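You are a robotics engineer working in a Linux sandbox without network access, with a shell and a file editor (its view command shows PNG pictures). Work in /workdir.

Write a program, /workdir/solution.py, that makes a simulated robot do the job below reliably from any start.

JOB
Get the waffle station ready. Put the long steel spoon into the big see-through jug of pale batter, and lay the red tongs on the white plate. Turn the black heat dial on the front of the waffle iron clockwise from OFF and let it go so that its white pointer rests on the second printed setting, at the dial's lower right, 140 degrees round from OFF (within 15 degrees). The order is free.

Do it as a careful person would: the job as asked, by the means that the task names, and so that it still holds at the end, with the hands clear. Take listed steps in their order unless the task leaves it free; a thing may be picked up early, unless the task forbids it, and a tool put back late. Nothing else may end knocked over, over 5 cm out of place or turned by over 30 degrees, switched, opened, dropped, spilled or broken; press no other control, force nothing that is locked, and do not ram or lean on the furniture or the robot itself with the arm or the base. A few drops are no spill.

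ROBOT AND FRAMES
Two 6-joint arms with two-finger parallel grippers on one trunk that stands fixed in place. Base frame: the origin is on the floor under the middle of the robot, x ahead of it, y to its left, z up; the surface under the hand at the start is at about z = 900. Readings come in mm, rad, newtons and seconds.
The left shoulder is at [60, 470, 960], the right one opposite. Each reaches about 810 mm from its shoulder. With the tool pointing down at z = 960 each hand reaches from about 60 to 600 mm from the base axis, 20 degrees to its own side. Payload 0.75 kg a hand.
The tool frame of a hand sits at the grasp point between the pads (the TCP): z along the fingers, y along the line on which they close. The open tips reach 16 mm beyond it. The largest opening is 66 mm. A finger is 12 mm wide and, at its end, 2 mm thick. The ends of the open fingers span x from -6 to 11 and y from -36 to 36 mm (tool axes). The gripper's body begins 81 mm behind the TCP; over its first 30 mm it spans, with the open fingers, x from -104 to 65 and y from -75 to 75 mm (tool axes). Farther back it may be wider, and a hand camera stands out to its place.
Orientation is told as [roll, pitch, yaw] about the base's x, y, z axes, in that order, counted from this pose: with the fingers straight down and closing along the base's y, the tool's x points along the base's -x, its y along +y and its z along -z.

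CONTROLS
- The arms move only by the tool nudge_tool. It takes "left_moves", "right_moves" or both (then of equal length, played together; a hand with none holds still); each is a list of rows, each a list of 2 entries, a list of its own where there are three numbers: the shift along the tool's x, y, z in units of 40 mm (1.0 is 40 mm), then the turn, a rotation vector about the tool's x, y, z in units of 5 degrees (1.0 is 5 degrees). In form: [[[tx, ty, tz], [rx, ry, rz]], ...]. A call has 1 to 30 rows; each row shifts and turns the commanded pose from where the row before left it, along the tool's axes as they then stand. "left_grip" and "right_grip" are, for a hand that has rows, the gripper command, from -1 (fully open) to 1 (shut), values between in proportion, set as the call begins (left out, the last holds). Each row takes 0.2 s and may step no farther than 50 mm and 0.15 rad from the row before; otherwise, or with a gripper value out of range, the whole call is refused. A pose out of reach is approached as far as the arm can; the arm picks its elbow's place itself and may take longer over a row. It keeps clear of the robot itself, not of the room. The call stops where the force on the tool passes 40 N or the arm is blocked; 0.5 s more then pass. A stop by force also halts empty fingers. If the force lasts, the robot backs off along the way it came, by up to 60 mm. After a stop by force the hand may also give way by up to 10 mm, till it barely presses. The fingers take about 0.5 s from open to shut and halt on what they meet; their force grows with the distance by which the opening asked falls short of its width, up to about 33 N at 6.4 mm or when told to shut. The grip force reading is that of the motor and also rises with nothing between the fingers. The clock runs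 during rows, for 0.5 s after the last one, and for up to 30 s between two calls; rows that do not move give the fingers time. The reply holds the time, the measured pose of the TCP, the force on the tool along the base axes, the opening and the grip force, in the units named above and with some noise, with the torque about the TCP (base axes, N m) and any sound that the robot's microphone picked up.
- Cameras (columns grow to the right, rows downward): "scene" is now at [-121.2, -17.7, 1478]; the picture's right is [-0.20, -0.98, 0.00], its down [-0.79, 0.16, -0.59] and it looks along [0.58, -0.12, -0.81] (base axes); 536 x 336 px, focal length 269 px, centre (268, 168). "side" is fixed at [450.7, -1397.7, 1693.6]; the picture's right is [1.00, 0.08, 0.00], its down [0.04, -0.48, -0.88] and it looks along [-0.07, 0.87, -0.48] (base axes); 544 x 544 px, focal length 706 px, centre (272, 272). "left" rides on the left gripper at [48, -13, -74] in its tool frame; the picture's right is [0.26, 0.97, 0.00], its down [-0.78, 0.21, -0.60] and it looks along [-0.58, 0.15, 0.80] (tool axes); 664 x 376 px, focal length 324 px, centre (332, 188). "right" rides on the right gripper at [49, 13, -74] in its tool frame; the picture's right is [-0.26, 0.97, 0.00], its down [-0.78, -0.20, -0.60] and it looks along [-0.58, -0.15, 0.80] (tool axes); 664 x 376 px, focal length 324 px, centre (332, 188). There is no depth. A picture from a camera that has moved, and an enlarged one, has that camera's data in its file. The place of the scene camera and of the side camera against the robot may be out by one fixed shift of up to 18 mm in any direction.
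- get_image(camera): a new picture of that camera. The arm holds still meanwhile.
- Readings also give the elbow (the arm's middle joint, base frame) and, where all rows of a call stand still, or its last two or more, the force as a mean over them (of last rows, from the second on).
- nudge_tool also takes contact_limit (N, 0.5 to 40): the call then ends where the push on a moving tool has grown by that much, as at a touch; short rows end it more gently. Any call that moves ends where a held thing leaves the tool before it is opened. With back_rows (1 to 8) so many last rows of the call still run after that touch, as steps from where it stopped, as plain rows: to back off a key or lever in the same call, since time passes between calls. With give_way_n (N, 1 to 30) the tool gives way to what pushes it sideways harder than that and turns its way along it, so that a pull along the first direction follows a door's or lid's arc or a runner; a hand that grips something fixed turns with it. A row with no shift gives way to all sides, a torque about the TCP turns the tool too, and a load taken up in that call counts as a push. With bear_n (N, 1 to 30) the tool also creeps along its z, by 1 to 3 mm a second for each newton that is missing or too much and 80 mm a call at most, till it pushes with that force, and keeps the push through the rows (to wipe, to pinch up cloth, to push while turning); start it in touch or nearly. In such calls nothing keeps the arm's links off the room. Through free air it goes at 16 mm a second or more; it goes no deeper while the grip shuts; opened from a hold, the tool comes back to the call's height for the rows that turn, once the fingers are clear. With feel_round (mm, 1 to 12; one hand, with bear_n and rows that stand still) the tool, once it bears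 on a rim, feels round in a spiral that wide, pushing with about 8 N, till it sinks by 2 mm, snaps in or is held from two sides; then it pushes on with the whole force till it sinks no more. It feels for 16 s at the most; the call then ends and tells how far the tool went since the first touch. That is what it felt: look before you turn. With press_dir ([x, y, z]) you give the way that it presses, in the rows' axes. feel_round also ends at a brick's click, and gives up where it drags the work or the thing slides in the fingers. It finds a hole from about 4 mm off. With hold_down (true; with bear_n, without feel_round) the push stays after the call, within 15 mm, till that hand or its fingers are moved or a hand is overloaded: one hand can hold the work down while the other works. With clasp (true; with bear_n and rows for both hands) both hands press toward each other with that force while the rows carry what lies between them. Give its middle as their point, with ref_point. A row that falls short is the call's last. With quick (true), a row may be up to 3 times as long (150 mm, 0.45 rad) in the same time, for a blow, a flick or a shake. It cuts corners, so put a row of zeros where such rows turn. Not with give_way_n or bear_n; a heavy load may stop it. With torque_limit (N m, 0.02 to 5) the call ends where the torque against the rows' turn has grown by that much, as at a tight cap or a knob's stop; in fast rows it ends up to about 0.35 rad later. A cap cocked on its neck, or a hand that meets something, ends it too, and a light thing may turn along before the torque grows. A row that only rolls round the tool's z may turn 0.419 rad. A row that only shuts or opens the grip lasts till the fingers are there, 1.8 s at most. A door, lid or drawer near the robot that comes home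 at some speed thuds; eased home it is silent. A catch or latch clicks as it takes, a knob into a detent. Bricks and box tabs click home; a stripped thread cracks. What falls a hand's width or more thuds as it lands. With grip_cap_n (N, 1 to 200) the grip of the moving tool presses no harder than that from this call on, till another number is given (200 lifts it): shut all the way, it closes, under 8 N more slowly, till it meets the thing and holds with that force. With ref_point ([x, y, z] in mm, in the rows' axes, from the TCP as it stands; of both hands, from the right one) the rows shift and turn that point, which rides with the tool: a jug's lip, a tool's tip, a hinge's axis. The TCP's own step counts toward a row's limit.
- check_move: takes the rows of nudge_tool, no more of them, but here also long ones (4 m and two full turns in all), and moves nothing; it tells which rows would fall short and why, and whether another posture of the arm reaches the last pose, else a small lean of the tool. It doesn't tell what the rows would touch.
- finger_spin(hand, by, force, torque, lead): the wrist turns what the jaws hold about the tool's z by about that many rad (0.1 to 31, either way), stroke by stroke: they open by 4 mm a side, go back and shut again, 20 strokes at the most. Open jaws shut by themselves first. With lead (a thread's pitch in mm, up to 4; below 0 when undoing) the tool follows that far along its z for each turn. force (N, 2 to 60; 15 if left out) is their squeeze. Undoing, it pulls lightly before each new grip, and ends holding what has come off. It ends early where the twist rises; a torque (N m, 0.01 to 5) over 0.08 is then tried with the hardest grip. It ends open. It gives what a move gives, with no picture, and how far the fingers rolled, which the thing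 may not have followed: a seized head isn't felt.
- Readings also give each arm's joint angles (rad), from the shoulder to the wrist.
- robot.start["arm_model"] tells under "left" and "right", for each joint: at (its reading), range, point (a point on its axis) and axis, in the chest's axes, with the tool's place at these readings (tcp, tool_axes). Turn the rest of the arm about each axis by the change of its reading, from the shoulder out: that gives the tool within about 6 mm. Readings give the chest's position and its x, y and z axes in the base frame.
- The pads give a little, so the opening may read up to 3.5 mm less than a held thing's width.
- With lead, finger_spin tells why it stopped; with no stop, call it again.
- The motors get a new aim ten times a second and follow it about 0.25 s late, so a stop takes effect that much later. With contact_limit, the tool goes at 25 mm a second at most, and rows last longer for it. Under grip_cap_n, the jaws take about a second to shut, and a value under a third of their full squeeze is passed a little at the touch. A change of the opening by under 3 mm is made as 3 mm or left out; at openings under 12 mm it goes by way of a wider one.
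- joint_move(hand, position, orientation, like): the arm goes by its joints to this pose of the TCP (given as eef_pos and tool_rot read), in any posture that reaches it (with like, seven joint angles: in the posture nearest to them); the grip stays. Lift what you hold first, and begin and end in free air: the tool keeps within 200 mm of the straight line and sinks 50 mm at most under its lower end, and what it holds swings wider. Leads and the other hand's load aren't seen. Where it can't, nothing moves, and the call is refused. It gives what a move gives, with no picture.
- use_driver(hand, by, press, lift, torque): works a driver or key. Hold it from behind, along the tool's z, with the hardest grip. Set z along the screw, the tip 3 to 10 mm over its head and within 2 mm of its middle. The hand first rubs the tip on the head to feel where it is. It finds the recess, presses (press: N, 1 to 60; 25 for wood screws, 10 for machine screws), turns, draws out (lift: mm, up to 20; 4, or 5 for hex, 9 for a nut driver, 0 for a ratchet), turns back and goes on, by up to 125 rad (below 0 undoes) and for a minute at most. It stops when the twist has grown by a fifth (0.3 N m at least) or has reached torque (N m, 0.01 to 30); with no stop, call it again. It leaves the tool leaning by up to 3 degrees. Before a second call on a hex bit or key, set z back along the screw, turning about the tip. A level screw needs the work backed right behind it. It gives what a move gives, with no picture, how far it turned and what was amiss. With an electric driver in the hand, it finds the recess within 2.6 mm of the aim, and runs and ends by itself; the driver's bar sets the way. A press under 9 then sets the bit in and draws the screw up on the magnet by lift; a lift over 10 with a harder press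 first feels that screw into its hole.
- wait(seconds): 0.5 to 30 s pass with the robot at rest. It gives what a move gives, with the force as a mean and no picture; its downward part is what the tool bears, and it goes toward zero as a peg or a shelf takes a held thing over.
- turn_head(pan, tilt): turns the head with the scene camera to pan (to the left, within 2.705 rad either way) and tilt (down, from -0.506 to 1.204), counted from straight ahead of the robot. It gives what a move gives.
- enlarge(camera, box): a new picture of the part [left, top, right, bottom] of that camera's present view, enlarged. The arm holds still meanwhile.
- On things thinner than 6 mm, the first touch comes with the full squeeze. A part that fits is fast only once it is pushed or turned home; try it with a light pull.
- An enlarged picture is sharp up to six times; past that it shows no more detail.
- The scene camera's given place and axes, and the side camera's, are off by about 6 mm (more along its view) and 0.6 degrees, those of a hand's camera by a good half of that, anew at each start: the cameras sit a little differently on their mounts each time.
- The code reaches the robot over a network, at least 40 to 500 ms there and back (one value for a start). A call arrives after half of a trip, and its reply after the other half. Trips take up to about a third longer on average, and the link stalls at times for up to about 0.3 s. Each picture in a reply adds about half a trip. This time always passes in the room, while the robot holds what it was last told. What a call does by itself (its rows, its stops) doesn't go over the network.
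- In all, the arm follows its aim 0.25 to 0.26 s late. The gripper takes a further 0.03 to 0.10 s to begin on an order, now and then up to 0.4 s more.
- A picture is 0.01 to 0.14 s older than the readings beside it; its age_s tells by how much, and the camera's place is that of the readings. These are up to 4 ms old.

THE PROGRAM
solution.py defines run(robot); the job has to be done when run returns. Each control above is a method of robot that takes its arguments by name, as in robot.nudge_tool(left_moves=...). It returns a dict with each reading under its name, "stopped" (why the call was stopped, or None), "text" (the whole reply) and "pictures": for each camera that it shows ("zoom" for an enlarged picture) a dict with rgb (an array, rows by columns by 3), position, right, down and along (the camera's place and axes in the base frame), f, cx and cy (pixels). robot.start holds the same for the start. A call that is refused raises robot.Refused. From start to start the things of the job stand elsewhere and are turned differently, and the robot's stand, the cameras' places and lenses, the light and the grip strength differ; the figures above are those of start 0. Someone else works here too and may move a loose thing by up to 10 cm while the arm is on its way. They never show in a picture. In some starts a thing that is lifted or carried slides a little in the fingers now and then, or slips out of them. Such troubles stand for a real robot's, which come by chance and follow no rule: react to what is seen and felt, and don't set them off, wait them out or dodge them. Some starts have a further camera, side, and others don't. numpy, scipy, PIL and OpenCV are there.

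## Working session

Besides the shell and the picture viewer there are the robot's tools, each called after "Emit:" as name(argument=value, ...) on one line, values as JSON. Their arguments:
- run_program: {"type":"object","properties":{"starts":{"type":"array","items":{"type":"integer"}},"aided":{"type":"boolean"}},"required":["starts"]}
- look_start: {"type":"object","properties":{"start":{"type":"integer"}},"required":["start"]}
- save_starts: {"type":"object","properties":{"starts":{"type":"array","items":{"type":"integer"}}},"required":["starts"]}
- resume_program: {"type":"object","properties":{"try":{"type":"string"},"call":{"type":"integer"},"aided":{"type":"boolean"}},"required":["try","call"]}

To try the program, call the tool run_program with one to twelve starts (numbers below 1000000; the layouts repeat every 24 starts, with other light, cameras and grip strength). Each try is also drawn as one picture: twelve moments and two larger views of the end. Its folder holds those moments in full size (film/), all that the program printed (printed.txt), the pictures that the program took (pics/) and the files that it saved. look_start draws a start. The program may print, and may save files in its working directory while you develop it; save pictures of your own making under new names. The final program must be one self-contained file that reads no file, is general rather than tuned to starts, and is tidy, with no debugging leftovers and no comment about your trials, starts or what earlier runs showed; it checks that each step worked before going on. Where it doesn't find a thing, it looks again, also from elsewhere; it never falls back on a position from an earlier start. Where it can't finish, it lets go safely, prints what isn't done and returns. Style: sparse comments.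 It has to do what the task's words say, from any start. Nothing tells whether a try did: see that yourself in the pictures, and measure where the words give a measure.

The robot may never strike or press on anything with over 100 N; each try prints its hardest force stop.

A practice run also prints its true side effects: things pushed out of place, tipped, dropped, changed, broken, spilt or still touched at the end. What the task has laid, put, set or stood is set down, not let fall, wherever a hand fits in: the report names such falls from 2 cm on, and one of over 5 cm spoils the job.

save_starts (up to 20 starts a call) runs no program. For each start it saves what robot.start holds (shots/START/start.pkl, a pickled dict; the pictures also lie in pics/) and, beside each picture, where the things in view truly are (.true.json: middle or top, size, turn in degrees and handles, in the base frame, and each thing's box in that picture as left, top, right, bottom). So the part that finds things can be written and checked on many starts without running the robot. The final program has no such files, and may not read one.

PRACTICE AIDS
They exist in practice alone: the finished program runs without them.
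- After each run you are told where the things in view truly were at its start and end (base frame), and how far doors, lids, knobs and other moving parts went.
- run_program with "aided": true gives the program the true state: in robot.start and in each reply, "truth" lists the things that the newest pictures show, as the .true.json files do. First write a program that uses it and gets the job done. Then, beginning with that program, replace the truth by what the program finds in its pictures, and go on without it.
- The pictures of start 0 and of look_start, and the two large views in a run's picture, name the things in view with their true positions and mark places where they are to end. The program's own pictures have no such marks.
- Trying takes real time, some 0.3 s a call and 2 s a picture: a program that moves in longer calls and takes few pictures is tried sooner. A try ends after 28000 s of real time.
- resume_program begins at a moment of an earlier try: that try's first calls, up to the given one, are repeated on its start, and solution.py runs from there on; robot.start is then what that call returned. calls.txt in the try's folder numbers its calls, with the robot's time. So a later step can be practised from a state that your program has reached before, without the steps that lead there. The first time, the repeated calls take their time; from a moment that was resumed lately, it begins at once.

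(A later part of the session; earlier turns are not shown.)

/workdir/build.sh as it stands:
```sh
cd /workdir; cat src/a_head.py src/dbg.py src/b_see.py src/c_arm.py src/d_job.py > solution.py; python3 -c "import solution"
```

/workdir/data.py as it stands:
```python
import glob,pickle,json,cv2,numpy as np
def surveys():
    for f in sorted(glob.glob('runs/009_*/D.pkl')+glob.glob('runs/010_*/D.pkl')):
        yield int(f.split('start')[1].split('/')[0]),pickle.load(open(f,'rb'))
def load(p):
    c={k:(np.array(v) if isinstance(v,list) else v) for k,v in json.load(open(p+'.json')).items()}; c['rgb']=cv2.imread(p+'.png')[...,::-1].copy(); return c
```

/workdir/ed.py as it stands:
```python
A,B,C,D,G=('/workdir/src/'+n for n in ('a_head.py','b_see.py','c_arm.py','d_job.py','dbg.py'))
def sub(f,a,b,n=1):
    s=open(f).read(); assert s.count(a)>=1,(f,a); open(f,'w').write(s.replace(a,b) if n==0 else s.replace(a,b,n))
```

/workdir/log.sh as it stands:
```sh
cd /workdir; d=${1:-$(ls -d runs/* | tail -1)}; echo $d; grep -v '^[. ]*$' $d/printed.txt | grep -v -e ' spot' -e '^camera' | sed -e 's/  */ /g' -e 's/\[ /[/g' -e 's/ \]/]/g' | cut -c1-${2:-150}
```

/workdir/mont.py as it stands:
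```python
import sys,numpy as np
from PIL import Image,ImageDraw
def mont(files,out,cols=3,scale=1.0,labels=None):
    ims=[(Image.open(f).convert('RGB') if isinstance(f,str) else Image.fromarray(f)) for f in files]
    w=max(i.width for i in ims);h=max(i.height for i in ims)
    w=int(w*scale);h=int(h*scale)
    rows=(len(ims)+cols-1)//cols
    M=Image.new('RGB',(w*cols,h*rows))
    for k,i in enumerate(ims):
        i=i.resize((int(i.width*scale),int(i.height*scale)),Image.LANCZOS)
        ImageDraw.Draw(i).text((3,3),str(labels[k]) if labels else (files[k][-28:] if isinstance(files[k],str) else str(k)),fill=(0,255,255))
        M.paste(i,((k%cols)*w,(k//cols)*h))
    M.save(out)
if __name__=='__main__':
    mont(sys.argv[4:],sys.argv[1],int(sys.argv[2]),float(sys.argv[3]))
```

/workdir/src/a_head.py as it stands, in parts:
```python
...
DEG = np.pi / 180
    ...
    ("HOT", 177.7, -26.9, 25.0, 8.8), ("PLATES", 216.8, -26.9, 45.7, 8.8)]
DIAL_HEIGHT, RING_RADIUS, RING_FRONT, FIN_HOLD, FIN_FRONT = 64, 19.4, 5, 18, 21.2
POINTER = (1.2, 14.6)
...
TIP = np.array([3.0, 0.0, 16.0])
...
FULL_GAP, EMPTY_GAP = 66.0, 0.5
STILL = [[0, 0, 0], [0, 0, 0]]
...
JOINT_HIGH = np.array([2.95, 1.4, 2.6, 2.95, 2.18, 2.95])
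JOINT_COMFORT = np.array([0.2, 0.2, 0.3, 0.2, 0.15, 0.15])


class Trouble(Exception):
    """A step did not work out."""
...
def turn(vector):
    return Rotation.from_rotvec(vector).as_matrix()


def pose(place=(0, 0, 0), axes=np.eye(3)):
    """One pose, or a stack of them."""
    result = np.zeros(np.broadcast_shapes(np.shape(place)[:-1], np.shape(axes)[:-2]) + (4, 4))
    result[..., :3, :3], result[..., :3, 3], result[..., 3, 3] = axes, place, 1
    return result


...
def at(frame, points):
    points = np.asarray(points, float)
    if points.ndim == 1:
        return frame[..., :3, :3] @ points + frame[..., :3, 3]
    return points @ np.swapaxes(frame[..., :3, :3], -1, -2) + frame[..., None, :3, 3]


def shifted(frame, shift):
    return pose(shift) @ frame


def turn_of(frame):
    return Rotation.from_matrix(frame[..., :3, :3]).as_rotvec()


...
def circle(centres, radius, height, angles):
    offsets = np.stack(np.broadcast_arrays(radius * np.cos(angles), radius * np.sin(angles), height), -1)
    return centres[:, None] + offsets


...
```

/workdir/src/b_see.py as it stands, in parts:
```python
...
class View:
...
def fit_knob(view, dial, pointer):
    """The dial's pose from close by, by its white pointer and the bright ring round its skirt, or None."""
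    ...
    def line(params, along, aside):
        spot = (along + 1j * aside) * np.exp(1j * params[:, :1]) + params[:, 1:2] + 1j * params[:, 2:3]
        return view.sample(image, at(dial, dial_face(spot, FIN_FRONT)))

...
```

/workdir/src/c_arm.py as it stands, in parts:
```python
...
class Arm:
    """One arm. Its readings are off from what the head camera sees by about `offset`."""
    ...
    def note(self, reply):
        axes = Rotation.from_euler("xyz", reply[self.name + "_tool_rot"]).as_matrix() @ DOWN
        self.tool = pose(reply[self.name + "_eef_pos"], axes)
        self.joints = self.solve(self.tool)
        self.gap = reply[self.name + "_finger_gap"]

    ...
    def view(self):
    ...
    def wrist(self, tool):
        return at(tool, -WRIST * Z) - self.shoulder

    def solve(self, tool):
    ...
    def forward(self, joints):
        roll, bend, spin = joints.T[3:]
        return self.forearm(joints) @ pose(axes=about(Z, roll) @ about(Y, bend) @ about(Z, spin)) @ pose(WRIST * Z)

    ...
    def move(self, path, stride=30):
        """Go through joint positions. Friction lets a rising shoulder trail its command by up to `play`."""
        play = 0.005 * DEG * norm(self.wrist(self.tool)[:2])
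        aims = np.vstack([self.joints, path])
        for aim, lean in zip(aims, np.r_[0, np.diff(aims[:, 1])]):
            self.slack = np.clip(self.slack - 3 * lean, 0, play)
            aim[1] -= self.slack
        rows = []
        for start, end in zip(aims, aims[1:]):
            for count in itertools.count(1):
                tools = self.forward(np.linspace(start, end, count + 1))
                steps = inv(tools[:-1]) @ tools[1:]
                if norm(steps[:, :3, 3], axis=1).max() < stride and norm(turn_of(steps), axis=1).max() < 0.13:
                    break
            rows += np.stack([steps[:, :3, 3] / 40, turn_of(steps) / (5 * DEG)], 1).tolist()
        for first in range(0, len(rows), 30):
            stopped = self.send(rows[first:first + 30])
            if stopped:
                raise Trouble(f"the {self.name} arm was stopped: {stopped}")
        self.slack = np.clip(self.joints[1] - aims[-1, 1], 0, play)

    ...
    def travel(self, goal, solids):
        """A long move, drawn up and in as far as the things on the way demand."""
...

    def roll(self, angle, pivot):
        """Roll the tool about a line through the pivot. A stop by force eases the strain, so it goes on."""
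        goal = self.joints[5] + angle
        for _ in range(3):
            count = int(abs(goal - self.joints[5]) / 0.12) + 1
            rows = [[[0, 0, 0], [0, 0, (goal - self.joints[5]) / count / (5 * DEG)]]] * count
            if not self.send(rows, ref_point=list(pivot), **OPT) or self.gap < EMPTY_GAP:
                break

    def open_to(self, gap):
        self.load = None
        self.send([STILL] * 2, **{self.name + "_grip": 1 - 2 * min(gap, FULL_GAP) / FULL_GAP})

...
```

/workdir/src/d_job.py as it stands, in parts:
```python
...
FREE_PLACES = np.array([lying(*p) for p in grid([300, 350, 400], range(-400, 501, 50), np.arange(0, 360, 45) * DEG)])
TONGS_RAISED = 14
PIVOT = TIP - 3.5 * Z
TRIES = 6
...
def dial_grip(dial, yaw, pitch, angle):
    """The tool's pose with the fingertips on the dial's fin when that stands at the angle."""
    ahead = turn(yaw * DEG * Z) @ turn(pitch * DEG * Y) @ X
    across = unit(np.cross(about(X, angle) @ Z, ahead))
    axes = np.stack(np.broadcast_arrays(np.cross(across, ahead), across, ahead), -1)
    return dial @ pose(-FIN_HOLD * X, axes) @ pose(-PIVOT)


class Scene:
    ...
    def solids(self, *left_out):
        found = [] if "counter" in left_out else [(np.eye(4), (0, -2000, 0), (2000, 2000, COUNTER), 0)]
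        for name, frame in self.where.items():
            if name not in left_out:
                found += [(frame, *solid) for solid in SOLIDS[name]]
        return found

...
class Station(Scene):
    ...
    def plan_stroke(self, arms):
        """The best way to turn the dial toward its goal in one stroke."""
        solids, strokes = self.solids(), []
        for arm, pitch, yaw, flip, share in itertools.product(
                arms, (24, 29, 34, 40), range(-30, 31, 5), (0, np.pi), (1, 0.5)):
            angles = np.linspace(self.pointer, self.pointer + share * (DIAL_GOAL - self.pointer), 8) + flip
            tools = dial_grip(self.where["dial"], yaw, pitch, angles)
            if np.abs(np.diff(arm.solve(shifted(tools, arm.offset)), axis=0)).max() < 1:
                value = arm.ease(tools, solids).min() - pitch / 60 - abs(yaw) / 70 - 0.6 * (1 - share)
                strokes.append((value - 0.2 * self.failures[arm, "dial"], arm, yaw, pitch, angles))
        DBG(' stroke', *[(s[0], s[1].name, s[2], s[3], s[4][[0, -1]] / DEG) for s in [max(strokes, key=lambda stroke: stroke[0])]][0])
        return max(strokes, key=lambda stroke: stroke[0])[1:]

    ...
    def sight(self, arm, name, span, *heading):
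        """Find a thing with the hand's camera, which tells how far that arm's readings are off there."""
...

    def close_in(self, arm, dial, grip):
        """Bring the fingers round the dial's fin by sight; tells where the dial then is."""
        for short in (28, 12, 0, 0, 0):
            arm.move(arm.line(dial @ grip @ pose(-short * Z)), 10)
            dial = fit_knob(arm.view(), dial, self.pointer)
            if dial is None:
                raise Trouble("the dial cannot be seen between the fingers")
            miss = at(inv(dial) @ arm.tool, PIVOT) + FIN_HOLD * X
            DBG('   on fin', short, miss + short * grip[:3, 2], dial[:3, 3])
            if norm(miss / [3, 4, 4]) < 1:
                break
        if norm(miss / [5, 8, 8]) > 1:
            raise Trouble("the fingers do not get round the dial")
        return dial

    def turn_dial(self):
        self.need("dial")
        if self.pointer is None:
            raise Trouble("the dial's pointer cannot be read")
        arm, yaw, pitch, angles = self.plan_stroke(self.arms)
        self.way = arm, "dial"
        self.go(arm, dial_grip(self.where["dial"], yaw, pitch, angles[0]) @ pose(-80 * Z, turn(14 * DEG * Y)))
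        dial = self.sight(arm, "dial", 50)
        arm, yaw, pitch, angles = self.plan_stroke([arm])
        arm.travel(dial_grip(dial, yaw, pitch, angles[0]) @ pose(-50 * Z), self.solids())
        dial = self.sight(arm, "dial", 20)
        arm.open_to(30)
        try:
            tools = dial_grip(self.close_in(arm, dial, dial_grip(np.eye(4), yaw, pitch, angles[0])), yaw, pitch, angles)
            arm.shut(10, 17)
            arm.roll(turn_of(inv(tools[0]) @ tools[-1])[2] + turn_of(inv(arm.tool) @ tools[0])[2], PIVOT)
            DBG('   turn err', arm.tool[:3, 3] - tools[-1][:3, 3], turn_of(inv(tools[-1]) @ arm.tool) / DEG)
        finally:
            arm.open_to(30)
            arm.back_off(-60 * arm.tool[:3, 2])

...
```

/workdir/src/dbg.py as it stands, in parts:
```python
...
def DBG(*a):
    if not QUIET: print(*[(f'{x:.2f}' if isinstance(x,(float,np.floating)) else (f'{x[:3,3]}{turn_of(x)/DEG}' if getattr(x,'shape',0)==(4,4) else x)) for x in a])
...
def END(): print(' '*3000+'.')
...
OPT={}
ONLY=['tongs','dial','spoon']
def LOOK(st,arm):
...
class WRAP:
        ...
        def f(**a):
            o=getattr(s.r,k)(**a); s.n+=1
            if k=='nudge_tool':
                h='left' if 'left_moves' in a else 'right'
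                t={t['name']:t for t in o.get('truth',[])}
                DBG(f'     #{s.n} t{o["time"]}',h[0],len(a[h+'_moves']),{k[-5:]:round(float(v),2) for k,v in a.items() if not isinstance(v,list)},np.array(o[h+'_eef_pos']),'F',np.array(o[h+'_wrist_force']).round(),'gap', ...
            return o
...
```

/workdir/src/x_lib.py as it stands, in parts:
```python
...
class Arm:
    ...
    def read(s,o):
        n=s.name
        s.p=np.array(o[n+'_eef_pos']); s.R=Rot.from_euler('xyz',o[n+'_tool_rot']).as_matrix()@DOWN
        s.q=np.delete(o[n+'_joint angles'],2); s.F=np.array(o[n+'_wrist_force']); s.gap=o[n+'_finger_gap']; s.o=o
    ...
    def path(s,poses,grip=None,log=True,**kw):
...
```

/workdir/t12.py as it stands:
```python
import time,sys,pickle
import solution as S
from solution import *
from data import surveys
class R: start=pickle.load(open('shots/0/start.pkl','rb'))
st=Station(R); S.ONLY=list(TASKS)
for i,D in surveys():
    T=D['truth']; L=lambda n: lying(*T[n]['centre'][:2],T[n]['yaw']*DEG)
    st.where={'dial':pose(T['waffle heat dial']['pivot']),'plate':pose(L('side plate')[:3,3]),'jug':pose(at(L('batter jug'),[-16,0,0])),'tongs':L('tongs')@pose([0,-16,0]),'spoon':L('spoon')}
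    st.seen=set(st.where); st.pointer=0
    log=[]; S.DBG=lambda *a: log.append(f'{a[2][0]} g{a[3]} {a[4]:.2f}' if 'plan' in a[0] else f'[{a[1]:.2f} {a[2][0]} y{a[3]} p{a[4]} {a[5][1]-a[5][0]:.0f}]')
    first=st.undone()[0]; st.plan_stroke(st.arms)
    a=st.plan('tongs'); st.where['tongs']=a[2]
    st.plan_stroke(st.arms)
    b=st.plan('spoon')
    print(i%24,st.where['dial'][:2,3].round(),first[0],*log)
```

```bash
cd /workdir && bash log.sh runs/023_start1 130 | awk '/stroke/{c++} c>=1' | head -52; grep -o "the commanded pose.*" runs/023_start17/printed.txt | head -1; grep -B3 -A3 '#94 ' runs/023_start17/printed.txt | cut -c1-150
```

```text
 stroke 0.44 left 0 29 [-1.1 140.]
 travel left 72.88 [[363.0, 190.0, 1114.0], [442.0, 49.0, 1011.0]]
 #47 t71.9 l 23 {} [436.5 51.9 1009.4] F [-10. 16. -3.] gap 66.00 0.00 0.00
 sight dial 0.64 [538.4 48.3 943.6][-2.1 5.4 2.7] [-1.3 -0.8 -20.4]
 stroke 0.44 left 0 29 [-1.1 140.]
 travel left 48.98 [[471.0, 46.0, 983.0]]
 #49 t74.0 l 2 {} [471.2 41.4 983.1] F [-11. 17. -0.] gap 66.00 0.10 0.00
 sight dial 0.55 [542.8 53.6 945.6][-1.9 4.2 4.] [3. 4.5 -18.4]
 #51 t76.0 l 2 {'_grip': 0.09} [472.1 40.7 983.2] F [-9. 16. -1.] gap 29.90 0.00 0.00
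 #52 t77.6 l 4 {} [493.2 50. 966.6] F [1. -4. 6.] gap 29.90 0.10 0.00
 knob 0.34 0.86 0.33
 on fin 28 [-1.5 -1.8 -7.5] [545.2 54.9 947.9]
 #54 t79.5 l 2 {} [505.7 56.8 954.1] F [-12. 17. 1.] gap 29.90 0.00 0.00
 knob 0.18 0.86 0.41
 on fin 12 [-1.5 4.4 -12.9] [545.1 55.1 949.7]
 #56 t81.2 l 2 {} [518.8 55. 960.7] F [-13. 18. -0.] gap 29.90 0.00 0.00
 knob 0.19 0.88 0.40
 on fin 0 [4.7 3.7 -1.3] [541.2 52.7 951.8]
 #58 t82.9 l 2 {} [517.2 52.2 960.3] F [-6. 9. -2.] gap 29.90 0.10 0.00
 knob 0.19 0.88 0.40
 on fin 0 [2.9 0.8 -1.9] [541.2 52.8 951.8]
 #60 t84.7 l 2 {} [514.8 50.6 960.2] F [-0. 3. -7.] gap 29.90 0.20 0.00
 knob 0.18 0.88 0.39
 on fin 0 [0.7 -0.5 -2.2] [540.8 52.6 951.6]
 #62 t88.5 l 6 {'cap_n': 10.0, '_grip': 1.0} [515.6 51.4 961.3] F [1. 2. -1.] gap 8.10 10.00 -0.00
 #63 t92.1 l 21 {} [510.5 44.1 967.3] F [1. -3. 1.] gap 0.00 16.90 stopped in row 13 (left hand): the held thing left the tool; th
 turn err [-1. -4.5 9.2] [0. -0.6 -59.1]
 #64 t93.5 l 2 {'_grip': 0.09} [510.4 44.1 967.2] F [1. -2. 0.] gap 29.90 0.00 68.80
 #65 t95.9 l 8 {} [462.6 41.9 1012.2] F [13. -20. 0.] gap 29.90 0.10 68.80
 travel left 42.80 [[329.0, 353.0, 1170.0], [240.0, 560.0, 1170.0]]
 #66 t101.5 l 23 {} [230. 559.8 1176.4] F [9. 5. 10.] gap 29.90 0.10 68.80
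 #67 t102.9 l 2 {'_grip': -1.0} [228.5 560.5 1175.9] F [6. 5. 6.] gap 66.00 0.00 68.80
pointer 69.00 [0.1 0.5] 1.10
 shaft 0.15
 stroke 0.44 left 0 29 [69. 140.]
 travel left 69.55 [[357.0, 226.0, 1143.0], [441.0, 46.0, 1010.0]]
 #73 t112.1 l 23 {} [438.6 49.7 1004.3] F [-10. 20. -2.] gap 66.00 0.00 68.80
 sight dial 0.73 [539.4 49.2 937.][-1.8 5.8 2.4] [-0.4 -0. -27.]
 stroke 0.44 left 0 29 [69. 140.]
 travel left 36.71 [[471.0, 44.0, 975.0]]
 #75 t114.4 l 3 {} [472.4 39.8 978.8] F [11. -21. -2.] gap 66.00 0.10 68.80
 sight dial 0.82 [543.8 50.7 944.3][-2.2 5.2 2.8] [4.1 1.5 -19.7]
 #77 t117.8 l 2 {'_grip': 0.09} [473. 40.8 979.6] F [7. -14. -4.] gap 29.90 0.10 68.80
 #78 t119.6 l 5 {} [493.1 48.8 964.6] F [-12. 18. -1.] gap 29.90 0.10 68.80
 knob 0.45 0.70 0.38
 on fin 28 [-1.4 3.4 -6.8] [545.9 50.4 946.]
 #80 t121.4 l 2 {} [507.8 46.1 959.9] F [-13. 17. 0.] gap 29.90 0.00 68.80
 knob 0.44 0.65 0.37
 on fin 12 [-0.5 0.8 -3.9] [546.1 49.7 947.5]
 #82 t123.1 l 2 {} [515.5 43. 954.5] F [-20. 19. 2.] gap 29.60 0.00 81.10
 knob 0.41 0.11 0.24
 #84 t124.8 l 2 {'_grip': 0.09} [515.4 42.1 954.1] F [-18. 16. 1.] gap 29.60 0.00 84.60
the commanded pose is now the measured one
     #92 t148.8 l 2 {} [514.6 -54.2 969.3] F [-14.  21.  -0.] gap 29.90 0.00  0.00
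 knob 0.21 0.81 0.37
   on fin 12 [ 1.1  0.5 -8.1] [548.4 -60.9 960.1]
     #94 t150.6 l 2 {} [516.8 -61.9 968.6] F [-3.  5. -1.] gap 29.90 0.10 stopped in row 2 (left hand): the force on the tool passed its limit a 0.00 
     #95 t151.8 l 2 {'_grip': 0.09} [516.8 -61.9 968.6] F [-2.  3. -1.] gap 29.90 0.10  0.00 stops so far: 1, the hardest at 40 N
     #96 t154.1 l 8 {} [ 473.1  -38.6 1019.9] F [ 12. -22.   0.] gap 29.90 0.20  0.00 stops so far: 1, the hardest at 40 N
Trouble: the left arm was stopped: stopped in row 2 (left hand): the force on the tool passed its limit at 40 N (the readings are from after the stop)
```

```bash
cd /workdir && cat > src/x_fric.py <<'E'


def run(robot):
    global QUIET
    QUIET=True
    rng=np.random.default_rng(1); out={}
    for name in ('left','right'):
        arm=Arm(robot,name); L=[]
        def send(rows,**o):
            r=robot.nudge_tool(**{name+'_moves':rows},**o); arm.note(r)
            L.append((rows,arm.tool.copy(),r[name+'_joint angles'],r[name+'_wrist_force'],r[name+'_ft_torque'],r['stopped'],o))
            return r['stopped']
        L.append(([],arm.tool.copy(),robot.start[name+'_joint angles'],[0,0,0],[0,0,0],None,{}))
        arm.send=send
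        s=1 if name=='left' else -1
        G=dial_grip(pose([480,10*s,1030]),0,29,0)
        try:
            arm.move(arm.solve(np.array([shifted(G,[-150,200*s,100]),G])))
            for k in range(40):
                arm.move(arm.line(shifted(G,rng.normal(size=3)*[8,8,8])),12)
                if k%10==9: arm.send([STILL]*3)
            arm.move(arm.solve(np.array([shifted(G,[-150,200*s,100]),arm.rest])))
        except Trouble as e: print(e)
        out[name]=L
    pickle.dump(out,open('fric.pkl','wb')); END()
E
cat src/a_head.py src/dbg.py src/b_see.py src/c_arm.py src/d_job.py src/x_fric.py > solution.py
```

```text
(no output)
```

Emit:
run_program(starts=[21,8], aided=true)

```text
start 21: the program ran to its end; ended at 129 s after 94 calls; force stops 0; side effects: none; picture: runs/024_start21/film.png
truly, at the start (base frame, mm): spoon middle [347.0, 205.0, 909.0], turned 4.0 degrees; batter jug middle [571.0, 325.0, 973.0], turned 6.0 degrees; tongs middle [390.0, -94.0, 915.0], turned 0.0 degrees; side plate middle [409.0, -321.0, 910.0], turned -83.0 degrees; waffle heat dial middle [582.0, -19.0, 964.0], turned to 0.0 degrees (shut 0.0, open 210.0)
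truly, at the end (base frame, mm): spoon middle [347.0, 205.0, 909.0], turned 4.0 degrees; batter jug middle [571.0, 325.0, 973.0], turned 6.0 degrees; tongs middle [390.0, -94.0, 915.0], turned 0.0 degrees; side plate middle [409.0, -321.0, 910.0], turned -83.0 degrees; waffle heat dial middle [582.0, -19.0, 964.0], turned to 0.0 degrees (shut 0.0, open 210.0)
truly, parts that move: waffle heat dial turns from 0 (shut) to 210 (open) degrees: 0 at the start, 0 to 0 on the way, 0 at the end; top counter unit drawer slides from 0 (shut) to 475 (open) mm: 0 at the start, 0 to 0 on the way, 0 at the end; waffle iron lid turns from 0 (shut) to 86 (open) degrees: -0 at the start, -0 to -0 on the way, -0 at the end; second counter unit drawer slides from 0 (shut) to 475 (open) mm: 0 at the start, 0 to 0 on the way, 0 at the end
                                                                                                                                                                                                                                                                                                                                                                                                                                                                                                                                                                                                                                                                                                                                                                                                                                                                                                                                                                                                                                                                                                                                                                                                                                                                                                                                                                                                                                                                                                                                                                                                                             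                                                                                                                                                                                                                                                                                                                                                                                                                                                                                                                                                                                                                                                                                                                                                                                                                                                                                                                                                                     .

start 8: the program ran to its end; ended at 135 s after 94 calls; force stops 0; side effects: none; picture: runs/024_start8/film.png
truly, at the start (base frame, mm): spoon middle [326.0, 217.0, 909.0], turned 89.0 degrees; batter jug middle [593.0, 244.0, 973.0], turned -175.0 degrees; tongs middle [363.0, -196.0, 915.0], turned -124.0 degrees; side plate middle [362.0, -484.0, 910.0], turned -22.0 degrees; waffle heat dial middle [582.0, -19.0, 964.0], turned to 0.0 degrees (shut 0.0, open 210.0)
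truly, at the end (base frame, mm): spoon middle [326.0, 217.0, 909.0], turned 89.0 degrees; batter jug middle [593.0, 244.0, 973.0], turned -175.0 degrees; tongs middle [363.0, -196.0, 915.0], turned -124.0 degrees; side plate middle [362.0, -484.0, 910.0], turned -22.0 degrees; waffle heat dial middle [582.0, -19.0, 964.0], turned to 0.0 degrees (shut 0.0, open 210.0)
truly, parts that move: waffle heat dial turns from 0 (shut) to 210 (open) degrees: 0 at the start, 0 to 0 on the way, 0 at the end; top counter unit drawer slides from 0 (shut) to 475 (open) mm: 0 at the start, 0 to 0 on the way, 0 at the end; waffle iron lid turns from 0 (shut) to 86 (open) degrees: -0 at the start, -0 to -0 on the way, -0 at the end; second counter unit drawer slides from 0 (shut) to 475 (open) mm: 0 at the start, 0 to 0 on the way, 0 at the end
                                                                                                                                                                                                                                                                                                                                                                                                                                                                                                                                                                                                                                                                                                                                                                                                                                                                                                                                                                                                                                                                                                                                                                                                                                                                                                                                                                                                                                                                                                                                                                                                                     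                                                                                                                                                                                                                                                                                                                                                                                                                                                                                                                                                                                                                                                                                                                                                                                                                                                                                                                                                                             .
```

```bash
cd /workdir && bash build.sh; cat > t23.py <<'E'
from dv import *
S.QUIET=True
np.set_printoptions(precision=2)
class R: start=pickle.load(open('shots/0/start.pkl','rb'))
o=pickle.load(open('runs/024_start21/fric.pkl','rb'))
name='left'; arm=Arm(R,name); L=o[name]; cmd=L[0][1]; prev=arm.solve(cmd)
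for rows,tool,j,F,T,st,_ in L[1:24]:
    c0=arm.solve(cmd)
    for a,b in rows: cmd=cmd@pose(np.array(a)*40,turn(np.array(b)*5*DEG))
    q=arm.solve(tool); print('dcmd',(arm.solve(cmd)-c0)/DEG,'m-c',(q-arm.solve(cmd))/DEG, j[2]); prev=q
E
python3 t23.py | sed 's/  */ /g'
```

```text
dcmd [-64.75 51.98 -24.97 61.81 -45.21 -85.31] m-c [-0.29 0.29 0.72 0.5 0.45 -0.13] 0.0
dcmd [ 0.93 -3.73 0.85 -0.42 -1.16 0.09] m-c [-0.3 3.03 -0.47 0.41 0.45 -0.02] 0.0
dcmd [-1.36 -1.86 3.28 0.55 0.82 -1.52] m-c [ 0.02 2.82 -0.53 0.26 -0.02 0.02] 0.0
dcmd [ 0.18 3.62 -1.61 -0.16 0.31 0.8 ] m-c [-0.19 -0.05 1. 0.51 0.02 -0.3 ] 0.0
dcmd [ 0.69 2.11 -4.5 -0.9 0.25 1.95] m-c [-0.29 -0.15 1.25 0.74 -0.02 -0.61] 0.0
dcmd [-0.82 -0.57 1.79 0.63 -0.04 -1.9 ] m-c [ 0.06 0.57 -0.4 0.34 0.24 0.08] 0.0
dcmd [ 0.81 1.06 0.22 -0.02 -0.9 0.66] m-c [-0.21 0.17 -0.14 0.49 0.19 -0.27] 0.0
dcmd [-0.93 -3.21 0.38 -0.09 1.13 -0.28] m-c [ 0.04 2.54 -0.04 0.48 -0.08 -0.04] 0.0
dcmd [ 0.74 -2.52 2.46 0.01 -0.69 0.16] m-c [-0.36 2.66 -0.31 0.55 0.47 -0.06] 0.0
dcmd [-2.85 6.11 -4.31 -0.15 2.66 -0.84] m-c [ 0.03 0.44 0.59 0.56 0.04 -0.36] 0.0
dcmd [ 2.35 -4.49 1.82 0.05 -2.29 0.93] m-c [-0.31 2.48 0.11 0.42 0.21 -0.26] 0.0
dcmd [0. 0. 0. 0. 0. 0.] m-c [-0.3 2.43 0.19 0.43 0.14 -0.24] 0.0
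dcmd [ 1.78 7.13 -6.5 -1.01 -0.24 3.01] m-c [-0.27 0.22 0.77 0.54 0.11 -0.31] 0.0
dcmd [ 0.68 -5.97 3.72 0.2 -1.03 -0.48] m-c [-0.28 2.93 -0.67 0.2 0.51 0.36] 0.0
dcmd [-3. 4.33 -1.26 0.4 2.54 -1.55] m-c [-0.01 -0.16 0.73 0.39 -0.24 -0.36] 0.0
dcmd [ 0.42 0.51 -0.02 0.28 -0.48 -0.21] m-c [-0.29 -0.04 0.67 0.17 0.21 -0.29] 0.0
dcmd [ 0.25 -3.39 0.56 0.08 -0.29 0.2 ] m-c [-0.21 2.82 -0.06 0.15 0.51 -0.02] 0.0
dcmd [ 0.42 -1.75 3.69 0.7 -1.5 -1.59] m-c [-0.34 2.74 -0.24 0.22 0.43 0.03] 0.0
dcmd [ 0.87 -1.18 1.01 -0.33 -0.38 0.75] m-c [-0.25 2.25 0.65 0.57 -0.25 -0.66] 0.0
dcmd [-1.32 -0.27 1.39 0.51 0.96 -1.63] m-c [ 0.05 2.39 -0.12 0.19 -0.19 -0.16] 0.0
dcmd [ 0.39 6.18 -8.2 -1.83 1.74 4.76] m-c [-0.24 -0.08 1.29 0.81 -0.18 -0.65] 0.0
dcmd [-0.51 0.16 0.71 0.27 -0.29 -1.82] m-c [0.05 0.05 0.23 0.43 0.19 0.12] 0.0
dcmd [0. 0. 0. 0. 0. 0.] m-c [ 0.05 -0. 0.4 0.47 0.03 0.07] 0.0
```

```bash
cd /workdir && cat > t23.py <<'E'
from dv import *
S.QUIET=True
np.set_printoptions(precision=2)
class R: start=pickle.load(open('shots/0/start.pkl','rb'))
for d in sorted(glob.glob('runs/02[45]*/fric.pkl')):
  o=pickle.load(open(d,'rb'))
  for name in o:
    arm=Arm(R,name); L=o[name]; cmd=L[0][1]; Cs=[];M=[]
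    for rows,tool,j,F,T,st,_ in L[1:-1]:
        for a,b in rows: cmd=cmd@pose(np.array(a)*40,turn(np.array(b)*5*DEG))
        Cs.append(arm.solve(cmd)/DEG); M.append(arm.solve(tool)/DEG)
    Cs,M=np.array(Cs),np.array(M); E=(M-Cs)[1:]; dM=np.diff(M,axis=0)
    print(d,name,round(norm(arm.wrist(tool)[:2])))
    for s in (1,-1):
        print('  ',s,*[f'{E[s*dM[:,j]>.25,j].mean():.2f}±{E[s*dM[:,j]>.25,j].std():.2f}' for j in range(6)])
E
python3 t23.py 2>/dev/null
```

```text
runs/024_start21/fric.pkl left 202
   1 -0.21±0.15 0.04±0.18 -0.06±0.38 0.35±0.11 -0.15±0.21 -0.26±0.24
   -1 0.04±0.04 2.60±0.41 0.76±0.46 0.44±0.24 0.17±0.22 -0.15±0.17
runs/024_start21/fric.pkl right 196
   1 -0.10±0.08 0.21±0.23 -0.25±0.42 -0.48±0.21 0.02±0.27 -0.04±0.31
   -1 0.25±0.09 2.69±0.60 0.47±0.37 -0.28±0.20 0.34±0.22 0.15±0.22
runs/024_start8/fric.pkl left 201
   1 -0.26±0.16 0.23±0.18 -0.16±0.36 0.18±0.17 0.12±0.22 -0.05±0.31
   -1 0.02±0.07 2.41±0.45 0.60±0.31 0.31±0.17 0.36±0.26 -0.03±0.26
runs/024_start8/fric.pkl right 197
   1 -0.08±0.12 0.11±0.20 -0.23±0.40 -0.46±0.23 0.06±0.25 -0.16±0.29
   -1 0.26±0.16 2.55±0.53 0.49±0.40 -0.17±0.16 0.46±0.26 0.16±0.29
```

```bash
cd /workdir && cat > t24.py <<'E'
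from dv import *
S.QUIET=True
class R: start=pickle.load(open('shots/0/start.pkl','rb'))
im=np.full((600,1400,3),255,np.uint8); cols=iter([(255,0,0),(0,150,0),(0,0,255),(0,0,0)]*2)
for k in range(2):
  for r in range(2):
    for v in range(-1,4): cv2.line(im,(k*700,300*r+220-60*v),(k*700+690,300*r+220-60*v),(200,200,200) if v else (0,0,0))
    cv2.line(im,(k*700+350,0),(k*700+350,600),(200,200,200))
for d in sorted(glob.glob(sys.argv[1]+'/fric.pkl')):
  o=pickle.load(open(d,'rb'))
  for name in o:
    arm=Arm(R,name); L=o[name]; cmd=L[0][1]; Cs=[];M=[]; c=next(cols)
    for rows,tool,j,F,T,st,_ in L[1:-2]:
        for a,b in rows: cmd=cmd@pose(np.array(a)*40,turn(np.array(b)*5*DEG))
        Cs.append(arm.solve(cmd)/DEG); M.append(arm.solve(tool)/DEG)
    Cs,M=np.array(Cs),np.array(M); E=(M-Cs)[1:]; dM=np.diff(M,axis=0)
    for k,j in enumerate((1,2)):
        for x,y,p in zip(dM[:,j],E[:,j],M[1:,j]-np.median(M[:,j])):
            cv2.circle(im,(int(k*700+350+40*x),int(220-60*y)),3,c,-1)
            if abs(x)>.3: cv2.circle(im,(int(k*700+350+60*p),int(520-60*y)),4,c,-1 if x>0 else 1)
cv2.imwrite('v/f.png',im)
E
python3 t24.py 'runs/024*'
```

```text
(no output)
```

View /workdir/v/f.png

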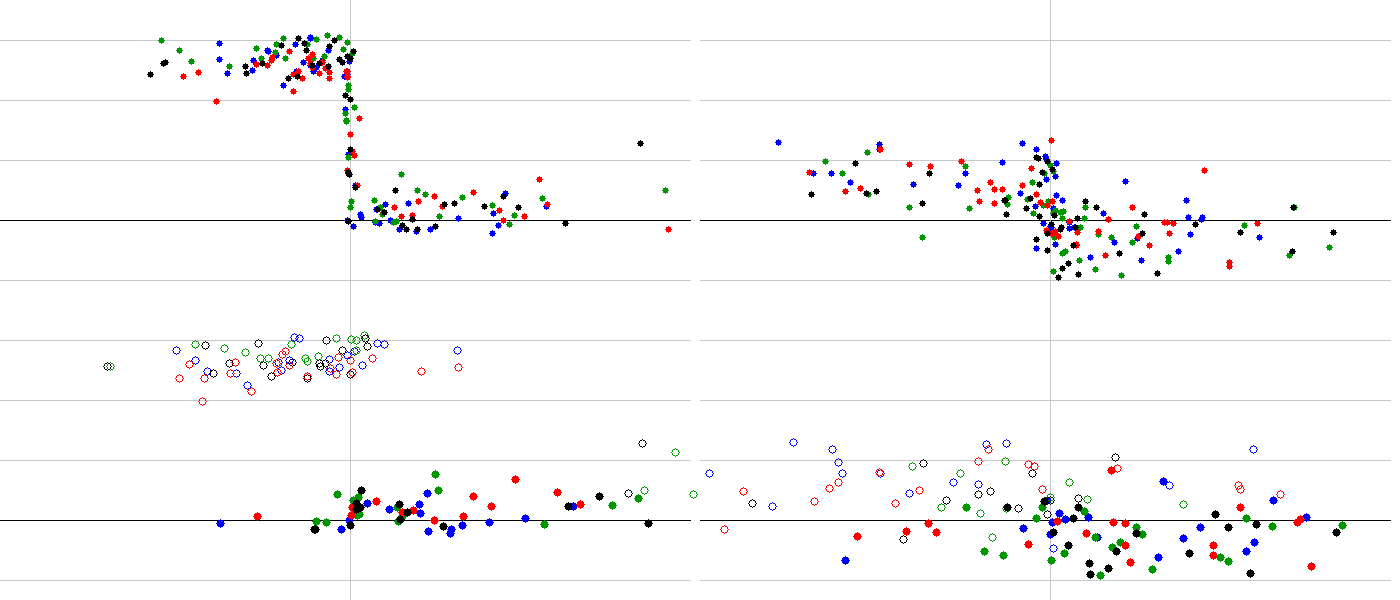

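```bash
cd /workdir && cat > src/x_fric.py <<'E'


def run(robot):
    global QUIET
    QUIET=True
    rng=np.random.default_rng(1); out={}
    for name in ('left','right'):
        arm=Arm(robot,name); L=[]; arm.cmd=arm.tool.copy()
        def send(rows,**o):
            r=robot.nudge_tool(**{name+'_moves':rows},**o); arm.note(r)
            for a,b in rows: arm.cmd=arm.cmd@pose(np.array(a)*40,turn(np.array(b)*5*DEG))
            L.append((rows,arm.tool.copy(),r[name+'_joint angles'],r[name+'_wrist_force'],r[name+'_ft_torque'],r['stopped'],o))
            return r['stopped']
        L.append(([],arm.tool.copy(),robot.start[name+'_joint angles'],[0,0,0],[0,0,0],None,{}))
        arm.send=send
        s=1 if name=='left' else -1
        G=dial_grip(pose([480,10*s,1030]),0,29,0)
        def mv(goal,mode):
            q=arm.solve(goal); d=q-arm.joints; c=arm.solve(arm.cmd)
            lo=np.array([-.15-.1*s,.1,-.3,.33*s-.1,0,-.1])*DEG; hi=np.array([.15-.1*s,2.65,.7,.33*s+.1,.35,.1])*DEG
            lag=np.clip(arm.joints-c-5*d,np.minimum(lo,arm.joints-c),np.maximum(hi,arm.joints-c))
            lag=np.where(abs(d)>.3*DEG,np.where(d>0,lo,hi),lag)
            if mode==0: sh=np.linspace(0,1,3); Q=c+sh[:,None]*(q-lag-c)
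            if mode==1: sh=np.linspace(0,1,9); Q=c+sh[:,None]*(q-lag-c)
            if mode==2: sh=1-np.linspace(1,0,8)**2; Q=c+sh[:,None]*(q-lag-c)
            if mode==3: Q=np.vstack([c,np.linspace(arm.joints-lag,q-lag,4)])
            T=arm.forward(Q); steps=inv(T[:-1])@T[1:]
            send(np.stack([steps[:, :3, 3] / 40, turn_of(steps) / (5 * DEG)], 1).tolist())
            return np.r_[(arm.tool-goal)[:3,3],((arm.joints-q)/DEG*np.sign(d))[1:3]*10]
        try:
            arm.move(arm.solve(np.array([shifted(G,[-150,200*s,100]),G])))
            for mode in range(4):
                E=np.array([mv(shifted(G,rng.normal(size=3)*[7,7,7]),mode) for k in range(25)])
                print(name,mode,'mean',E.mean(0),'std',E.std(0))
            arm.move(arm.solve(np.array([shifted(G,[-150,200*s,100]),arm.rest])))
        except Trouble as e: print(e)
        out[name]=L
    pickle.dump(out,open('fric.pkl','wb'))
E
cat src/a_head.py src/dbg.py src/b_see.py src/c_arm.py src/d_job.py src/x_fric.py > solution.py
```

```text
(no output)
```

Emit:
run_program(starts=[21], aided=true)

```text
start 21: the program ran to its end; ended at 362 s after 206 calls; force stops 0; side effects: none; picture: runs/025_start21/film.png
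truly, at the start (base frame, mm): spoon middle [347.0, 205.0, 909.0], turned 4.0 degrees; batter jug middle [571.0, 325.0, 973.0], turned 6.0 degrees; tongs middle [390.0, -94.0, 915.0], turned 0.0 degrees; side plate middle [409.0, -321.0, 910.0], turned -83.0 degrees; waffle heat dial middle [582.0, -19.0, 964.0], turned to 0.0 degrees (shut 0.0, open 210.0)
truly, at the end (base frame, mm): spoon middle [347.0, 205.0, 909.0], turned 4.0 degrees; batter jug middle [571.0, 325.0, 973.0], turned 6.0 degrees; tongs middle [390.0, -94.0, 915.0], turned 0.0 degrees; side plate middle [409.0, -321.0, 910.0], turned -83.0 degrees; waffle heat dial middle [582.0, -19.0, 964.0], turned to 0.0 degrees (shut 0.0, open 210.0)
truly, parts that move: waffle heat dial turns from 0 (shut) to 210 (open) degrees: 0 at the start, 0 to 0 on the way, 0 at the end; top counter unit drawer slides from 0 (shut) to 475 (open) mm: 0 at the start, 0 to 0 on the way, 0 at the end; waffle iron lid turns from 0 (shut) to 86 (open) degrees: -0 at the start, -0 to -0 on the way, -0 at the end; second counter unit drawer slides from 0 (shut) to 475 (open) mm: 0 at the start, 0 to 0 on the way, 0 at the end
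left 0 mean [-0.  -0.  -0.5 -0.9 -0.9] std [0.6 0.7 1.7 1.8 2.8]
left 1 mean [ 0.5 -0.7 -0.1 -0.8 -0.8] std [0.8 0.6 2.1 2.3 4.7]
left 2 mean [ 0.9 -0.5  1.6  0.4  2. ] std [0.5 0.5 1.2 2.4 5.7]
left 3 mean [ 0.1 -0.1  0.5 -0.3  0.2] std [0.6 0.5 1.4 1.6 2.7]
right 0 mean [ 0.7 -0.4 -0.4 -0.3  0.3] std [0.7 0.8 1.6 2.2 3.2]
right 1 mean [-0.  -0.2 -1.2 -0.1  1.3] std [0.7 0.5 1.2 1.2 2.3]
right 2 mean [-0.4  0.1 -1.   0.1  0.8] std [0.6 0.9 1.6 1.8 3. ]
right 3 mean [-0.1  0.2 -1.2  0.2  0.7] std [0.5 0.6 1.  2.1 3.1]
```

```bash
cd /workdir && python3 - <<'E'
from ed import *
sub(A,"JOINT_COMFORT = np.array([0.2, 0.2, 0.3, 0.2, 0.15, 0.15])\n","JOINT_COMFORT = np.array([0.2, 0.2, 0.3, 0.2, 0.15, 0.15])\nJOINT_PLAY = np.array([0.3, 2.45, 1.0, 0.2, 0.35, 0.2]) * DEG  # with the wrist 500 mm out\n")
sub(A,"64, 19.4, 5, 18, 21.2","64, 19.4, 5, 15.5, 21.2")
s=open(C).read()
i=s.index('        """Go through joint positions.'); j=s.index("        rows = []\n")
s=s[:i]+'''        """Go through joint positions. Friction gives each joint some play, which is taken up before each leg."""
        aims, slack = [self.joints - self.slack], self.slack
        for start, end in zip([self.joints, *path], path):
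            play = JOINT_PLAY * [1, norm(self.wrist(self.forward(end))[:2]) / 500, 1, 1, 1, 1]
            slack = slack + np.minimum(np.abs(end - start) / (0.3 * DEG), 1) * ((end < start) * play - slack)
            aims += [start - slack, end - slack]
'''+s[j:]
s=s.replace("self.slack = np.clip(self.joints[1] - aims[-1, 1], 0, play)","self.slack = slack + np.clip((self.joints - path[-1]) / 2, -0.2 * DEG, 0.2 * DEG)")
i=s.index('    def roll('); j=s.index("    def open_to")
s=s[:i]+'''    def roll(self, angle):
        """Roll the hand. A stop by force eases the strain, so it goes on after one."""
        goal = self.joints[5] + angle
        for _ in range(3):
            count = int(abs(goal - self.joints[5]) / 0.12) + 1
            rows = [[[0, 0, 0], [0, 0, (goal - self.joints[5]) / count / (5 * DEG)]]] * count
            if not self.send(rows) or self.gap < EMPTY_GAP:
                break

'''+s[j:]
open(C,'w').write(s)
sub(D,"PIVOT = TIP - 3.5 * Z","PIVOT = 12.5 * Z")
sub(D,"turn_of(inv(arm.tool) @ tools[0])[2], PIVOT)","turn_of(inv(arm.tool) @ tools[0])[2])")
s=open(D).read()
i=s.index('    def close_in('); j=s.index("    def turn_dial")
s=s[:i]+'''    def close_in(self, arm, dial, grip):
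        """Bring the fingers round the dial's fin by sight; tells where the dial then is."""
        for short, within in ((40, 20), (20, 4), (8, 4), (0, 3)):
            for _ in range(3 if short else 2):
                arm.move(arm.line(dial @ grip @ pose(-short * Z)), 6)
                dial = fit_knob(arm.view(), dial, self.pointer)
                if dial is None:
                    raise Trouble("the dial cannot be seen between the fingers")
                miss = at(inv(dial @ grip) @ arm.tool, PIVOT + short * Z) - PIVOT
                DBG('   on fin', short, miss, dial[:3, 3])
                if norm(np.minimum(miss, [np.inf, np.inf, 0])) < within:
                    break
            if arm.gap > DIAL_OPENING + 4:
                arm.open_to(DIAL_OPENING)
        if norm(miss) > 8:
            raise Trouble("the fingers do not get round the dial")
        return dial

'''+s[j:]
s=s.replace('''        arm.travel(dial_grip(dial, yaw, pitch, angles[0]) @ pose(-50 * Z), self.solids())
        dial = self.sight(arm, "dial", 20)
        arm.open_to(30)
''','''        arm.travel(dial_grip(dial, yaw, pitch, angles[0]) @ pose(-60 * Z), self.solids())
''').replace("arm.open_to(30)","arm.open_to(DIAL_OPENING)").replace("TONGS_RAISED = 14\n","TONGS_RAISED, DIAL_OPENING = 14, 32\n")
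s=s.replace("(0, np.pi), (1, 0.5)):","(0, np.pi), (1, 0.5, 0.35)):").replace("- 0.6 * (1 - share)","- 0.2 * (share < 1) + 0.1 * share")
open(D,'w').write(s)
sub(G,"ONLY=['tongs','dial','spoon']","ONLY=['tongs','dial']")
E
bash build.sh;  python3 t12.py | cut -d']' -f1,3
```

```text
camera left [ 0.4  0.8 -2.3
camera right [1.7 3.7 4. 
0 [539. -19.] r g2 0.84 [0.55 l y-5 p29 140
1 [539.  31.] r g1 0.97 [0.60 l y0 p29 140
2 [589.  81.] r g7 -0.47 l g4 0.80 [0.29 l y-20 p29 140
3 [539.  31.] r g3 0.74 [0.60 l y0 p29 140
4 [539. -19.] r g1 0.96 [0.55 l y-5 p29 140
5 [539.  31.] r g1 0.97 [0.60 l y0 p29 140
6 [539. -19.] r g0 0.96 [0.55 l y-5 p29 140
7 [539.  31.] l g8 0.74 [-0.07 l y-20 p34 70
8 [589. -19.] r g1 0.97 [0.37 r y0 p24 49
9 [539.  81.] r g8 -0.04 l g3 0.88 [0.01 l y0 p29 49
10 [539.  31.] r g3 0.82 [0.60 l y0 p29 140
11 [539.  81.] r g8 0.52 [0.60 l y0 p29 140
12 [539. -19.] r g0 0.93 [0.55 l y-5 p29 140
13 [539.  31.] r g0 0.94 [0.60 l y0 p29 140
14 [539. -19.] r g1 0.95 [0.55 l y-5 p29 140
15 [539.  31.] r g4 0.81 [0.60 l y0 p29 140
16 [539. -19.] r g3 0.82 [0.55 l y-5 p29 140
17 [539. -69.] r g3 0.81 [0.37 r y0 p24 49
18 [539.  31.] r g1 0.95 [0.60 l y0 p29 140
19 [539. -69.] r g1 0.32 l g18 0.59 [0.37 r y0 p24 49
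20 [539.  31.] r g0 0.94 [0.60 l y0 p29 140
21 [589. -19.] r g0 0.97 [0.37 r y0 p24 49
22 [539.  31.] r g1 0.96 [0.60 l y0 p29 140
23 [539. -19.] r g7 0.73 [0.55 l y-5 p29 140
```

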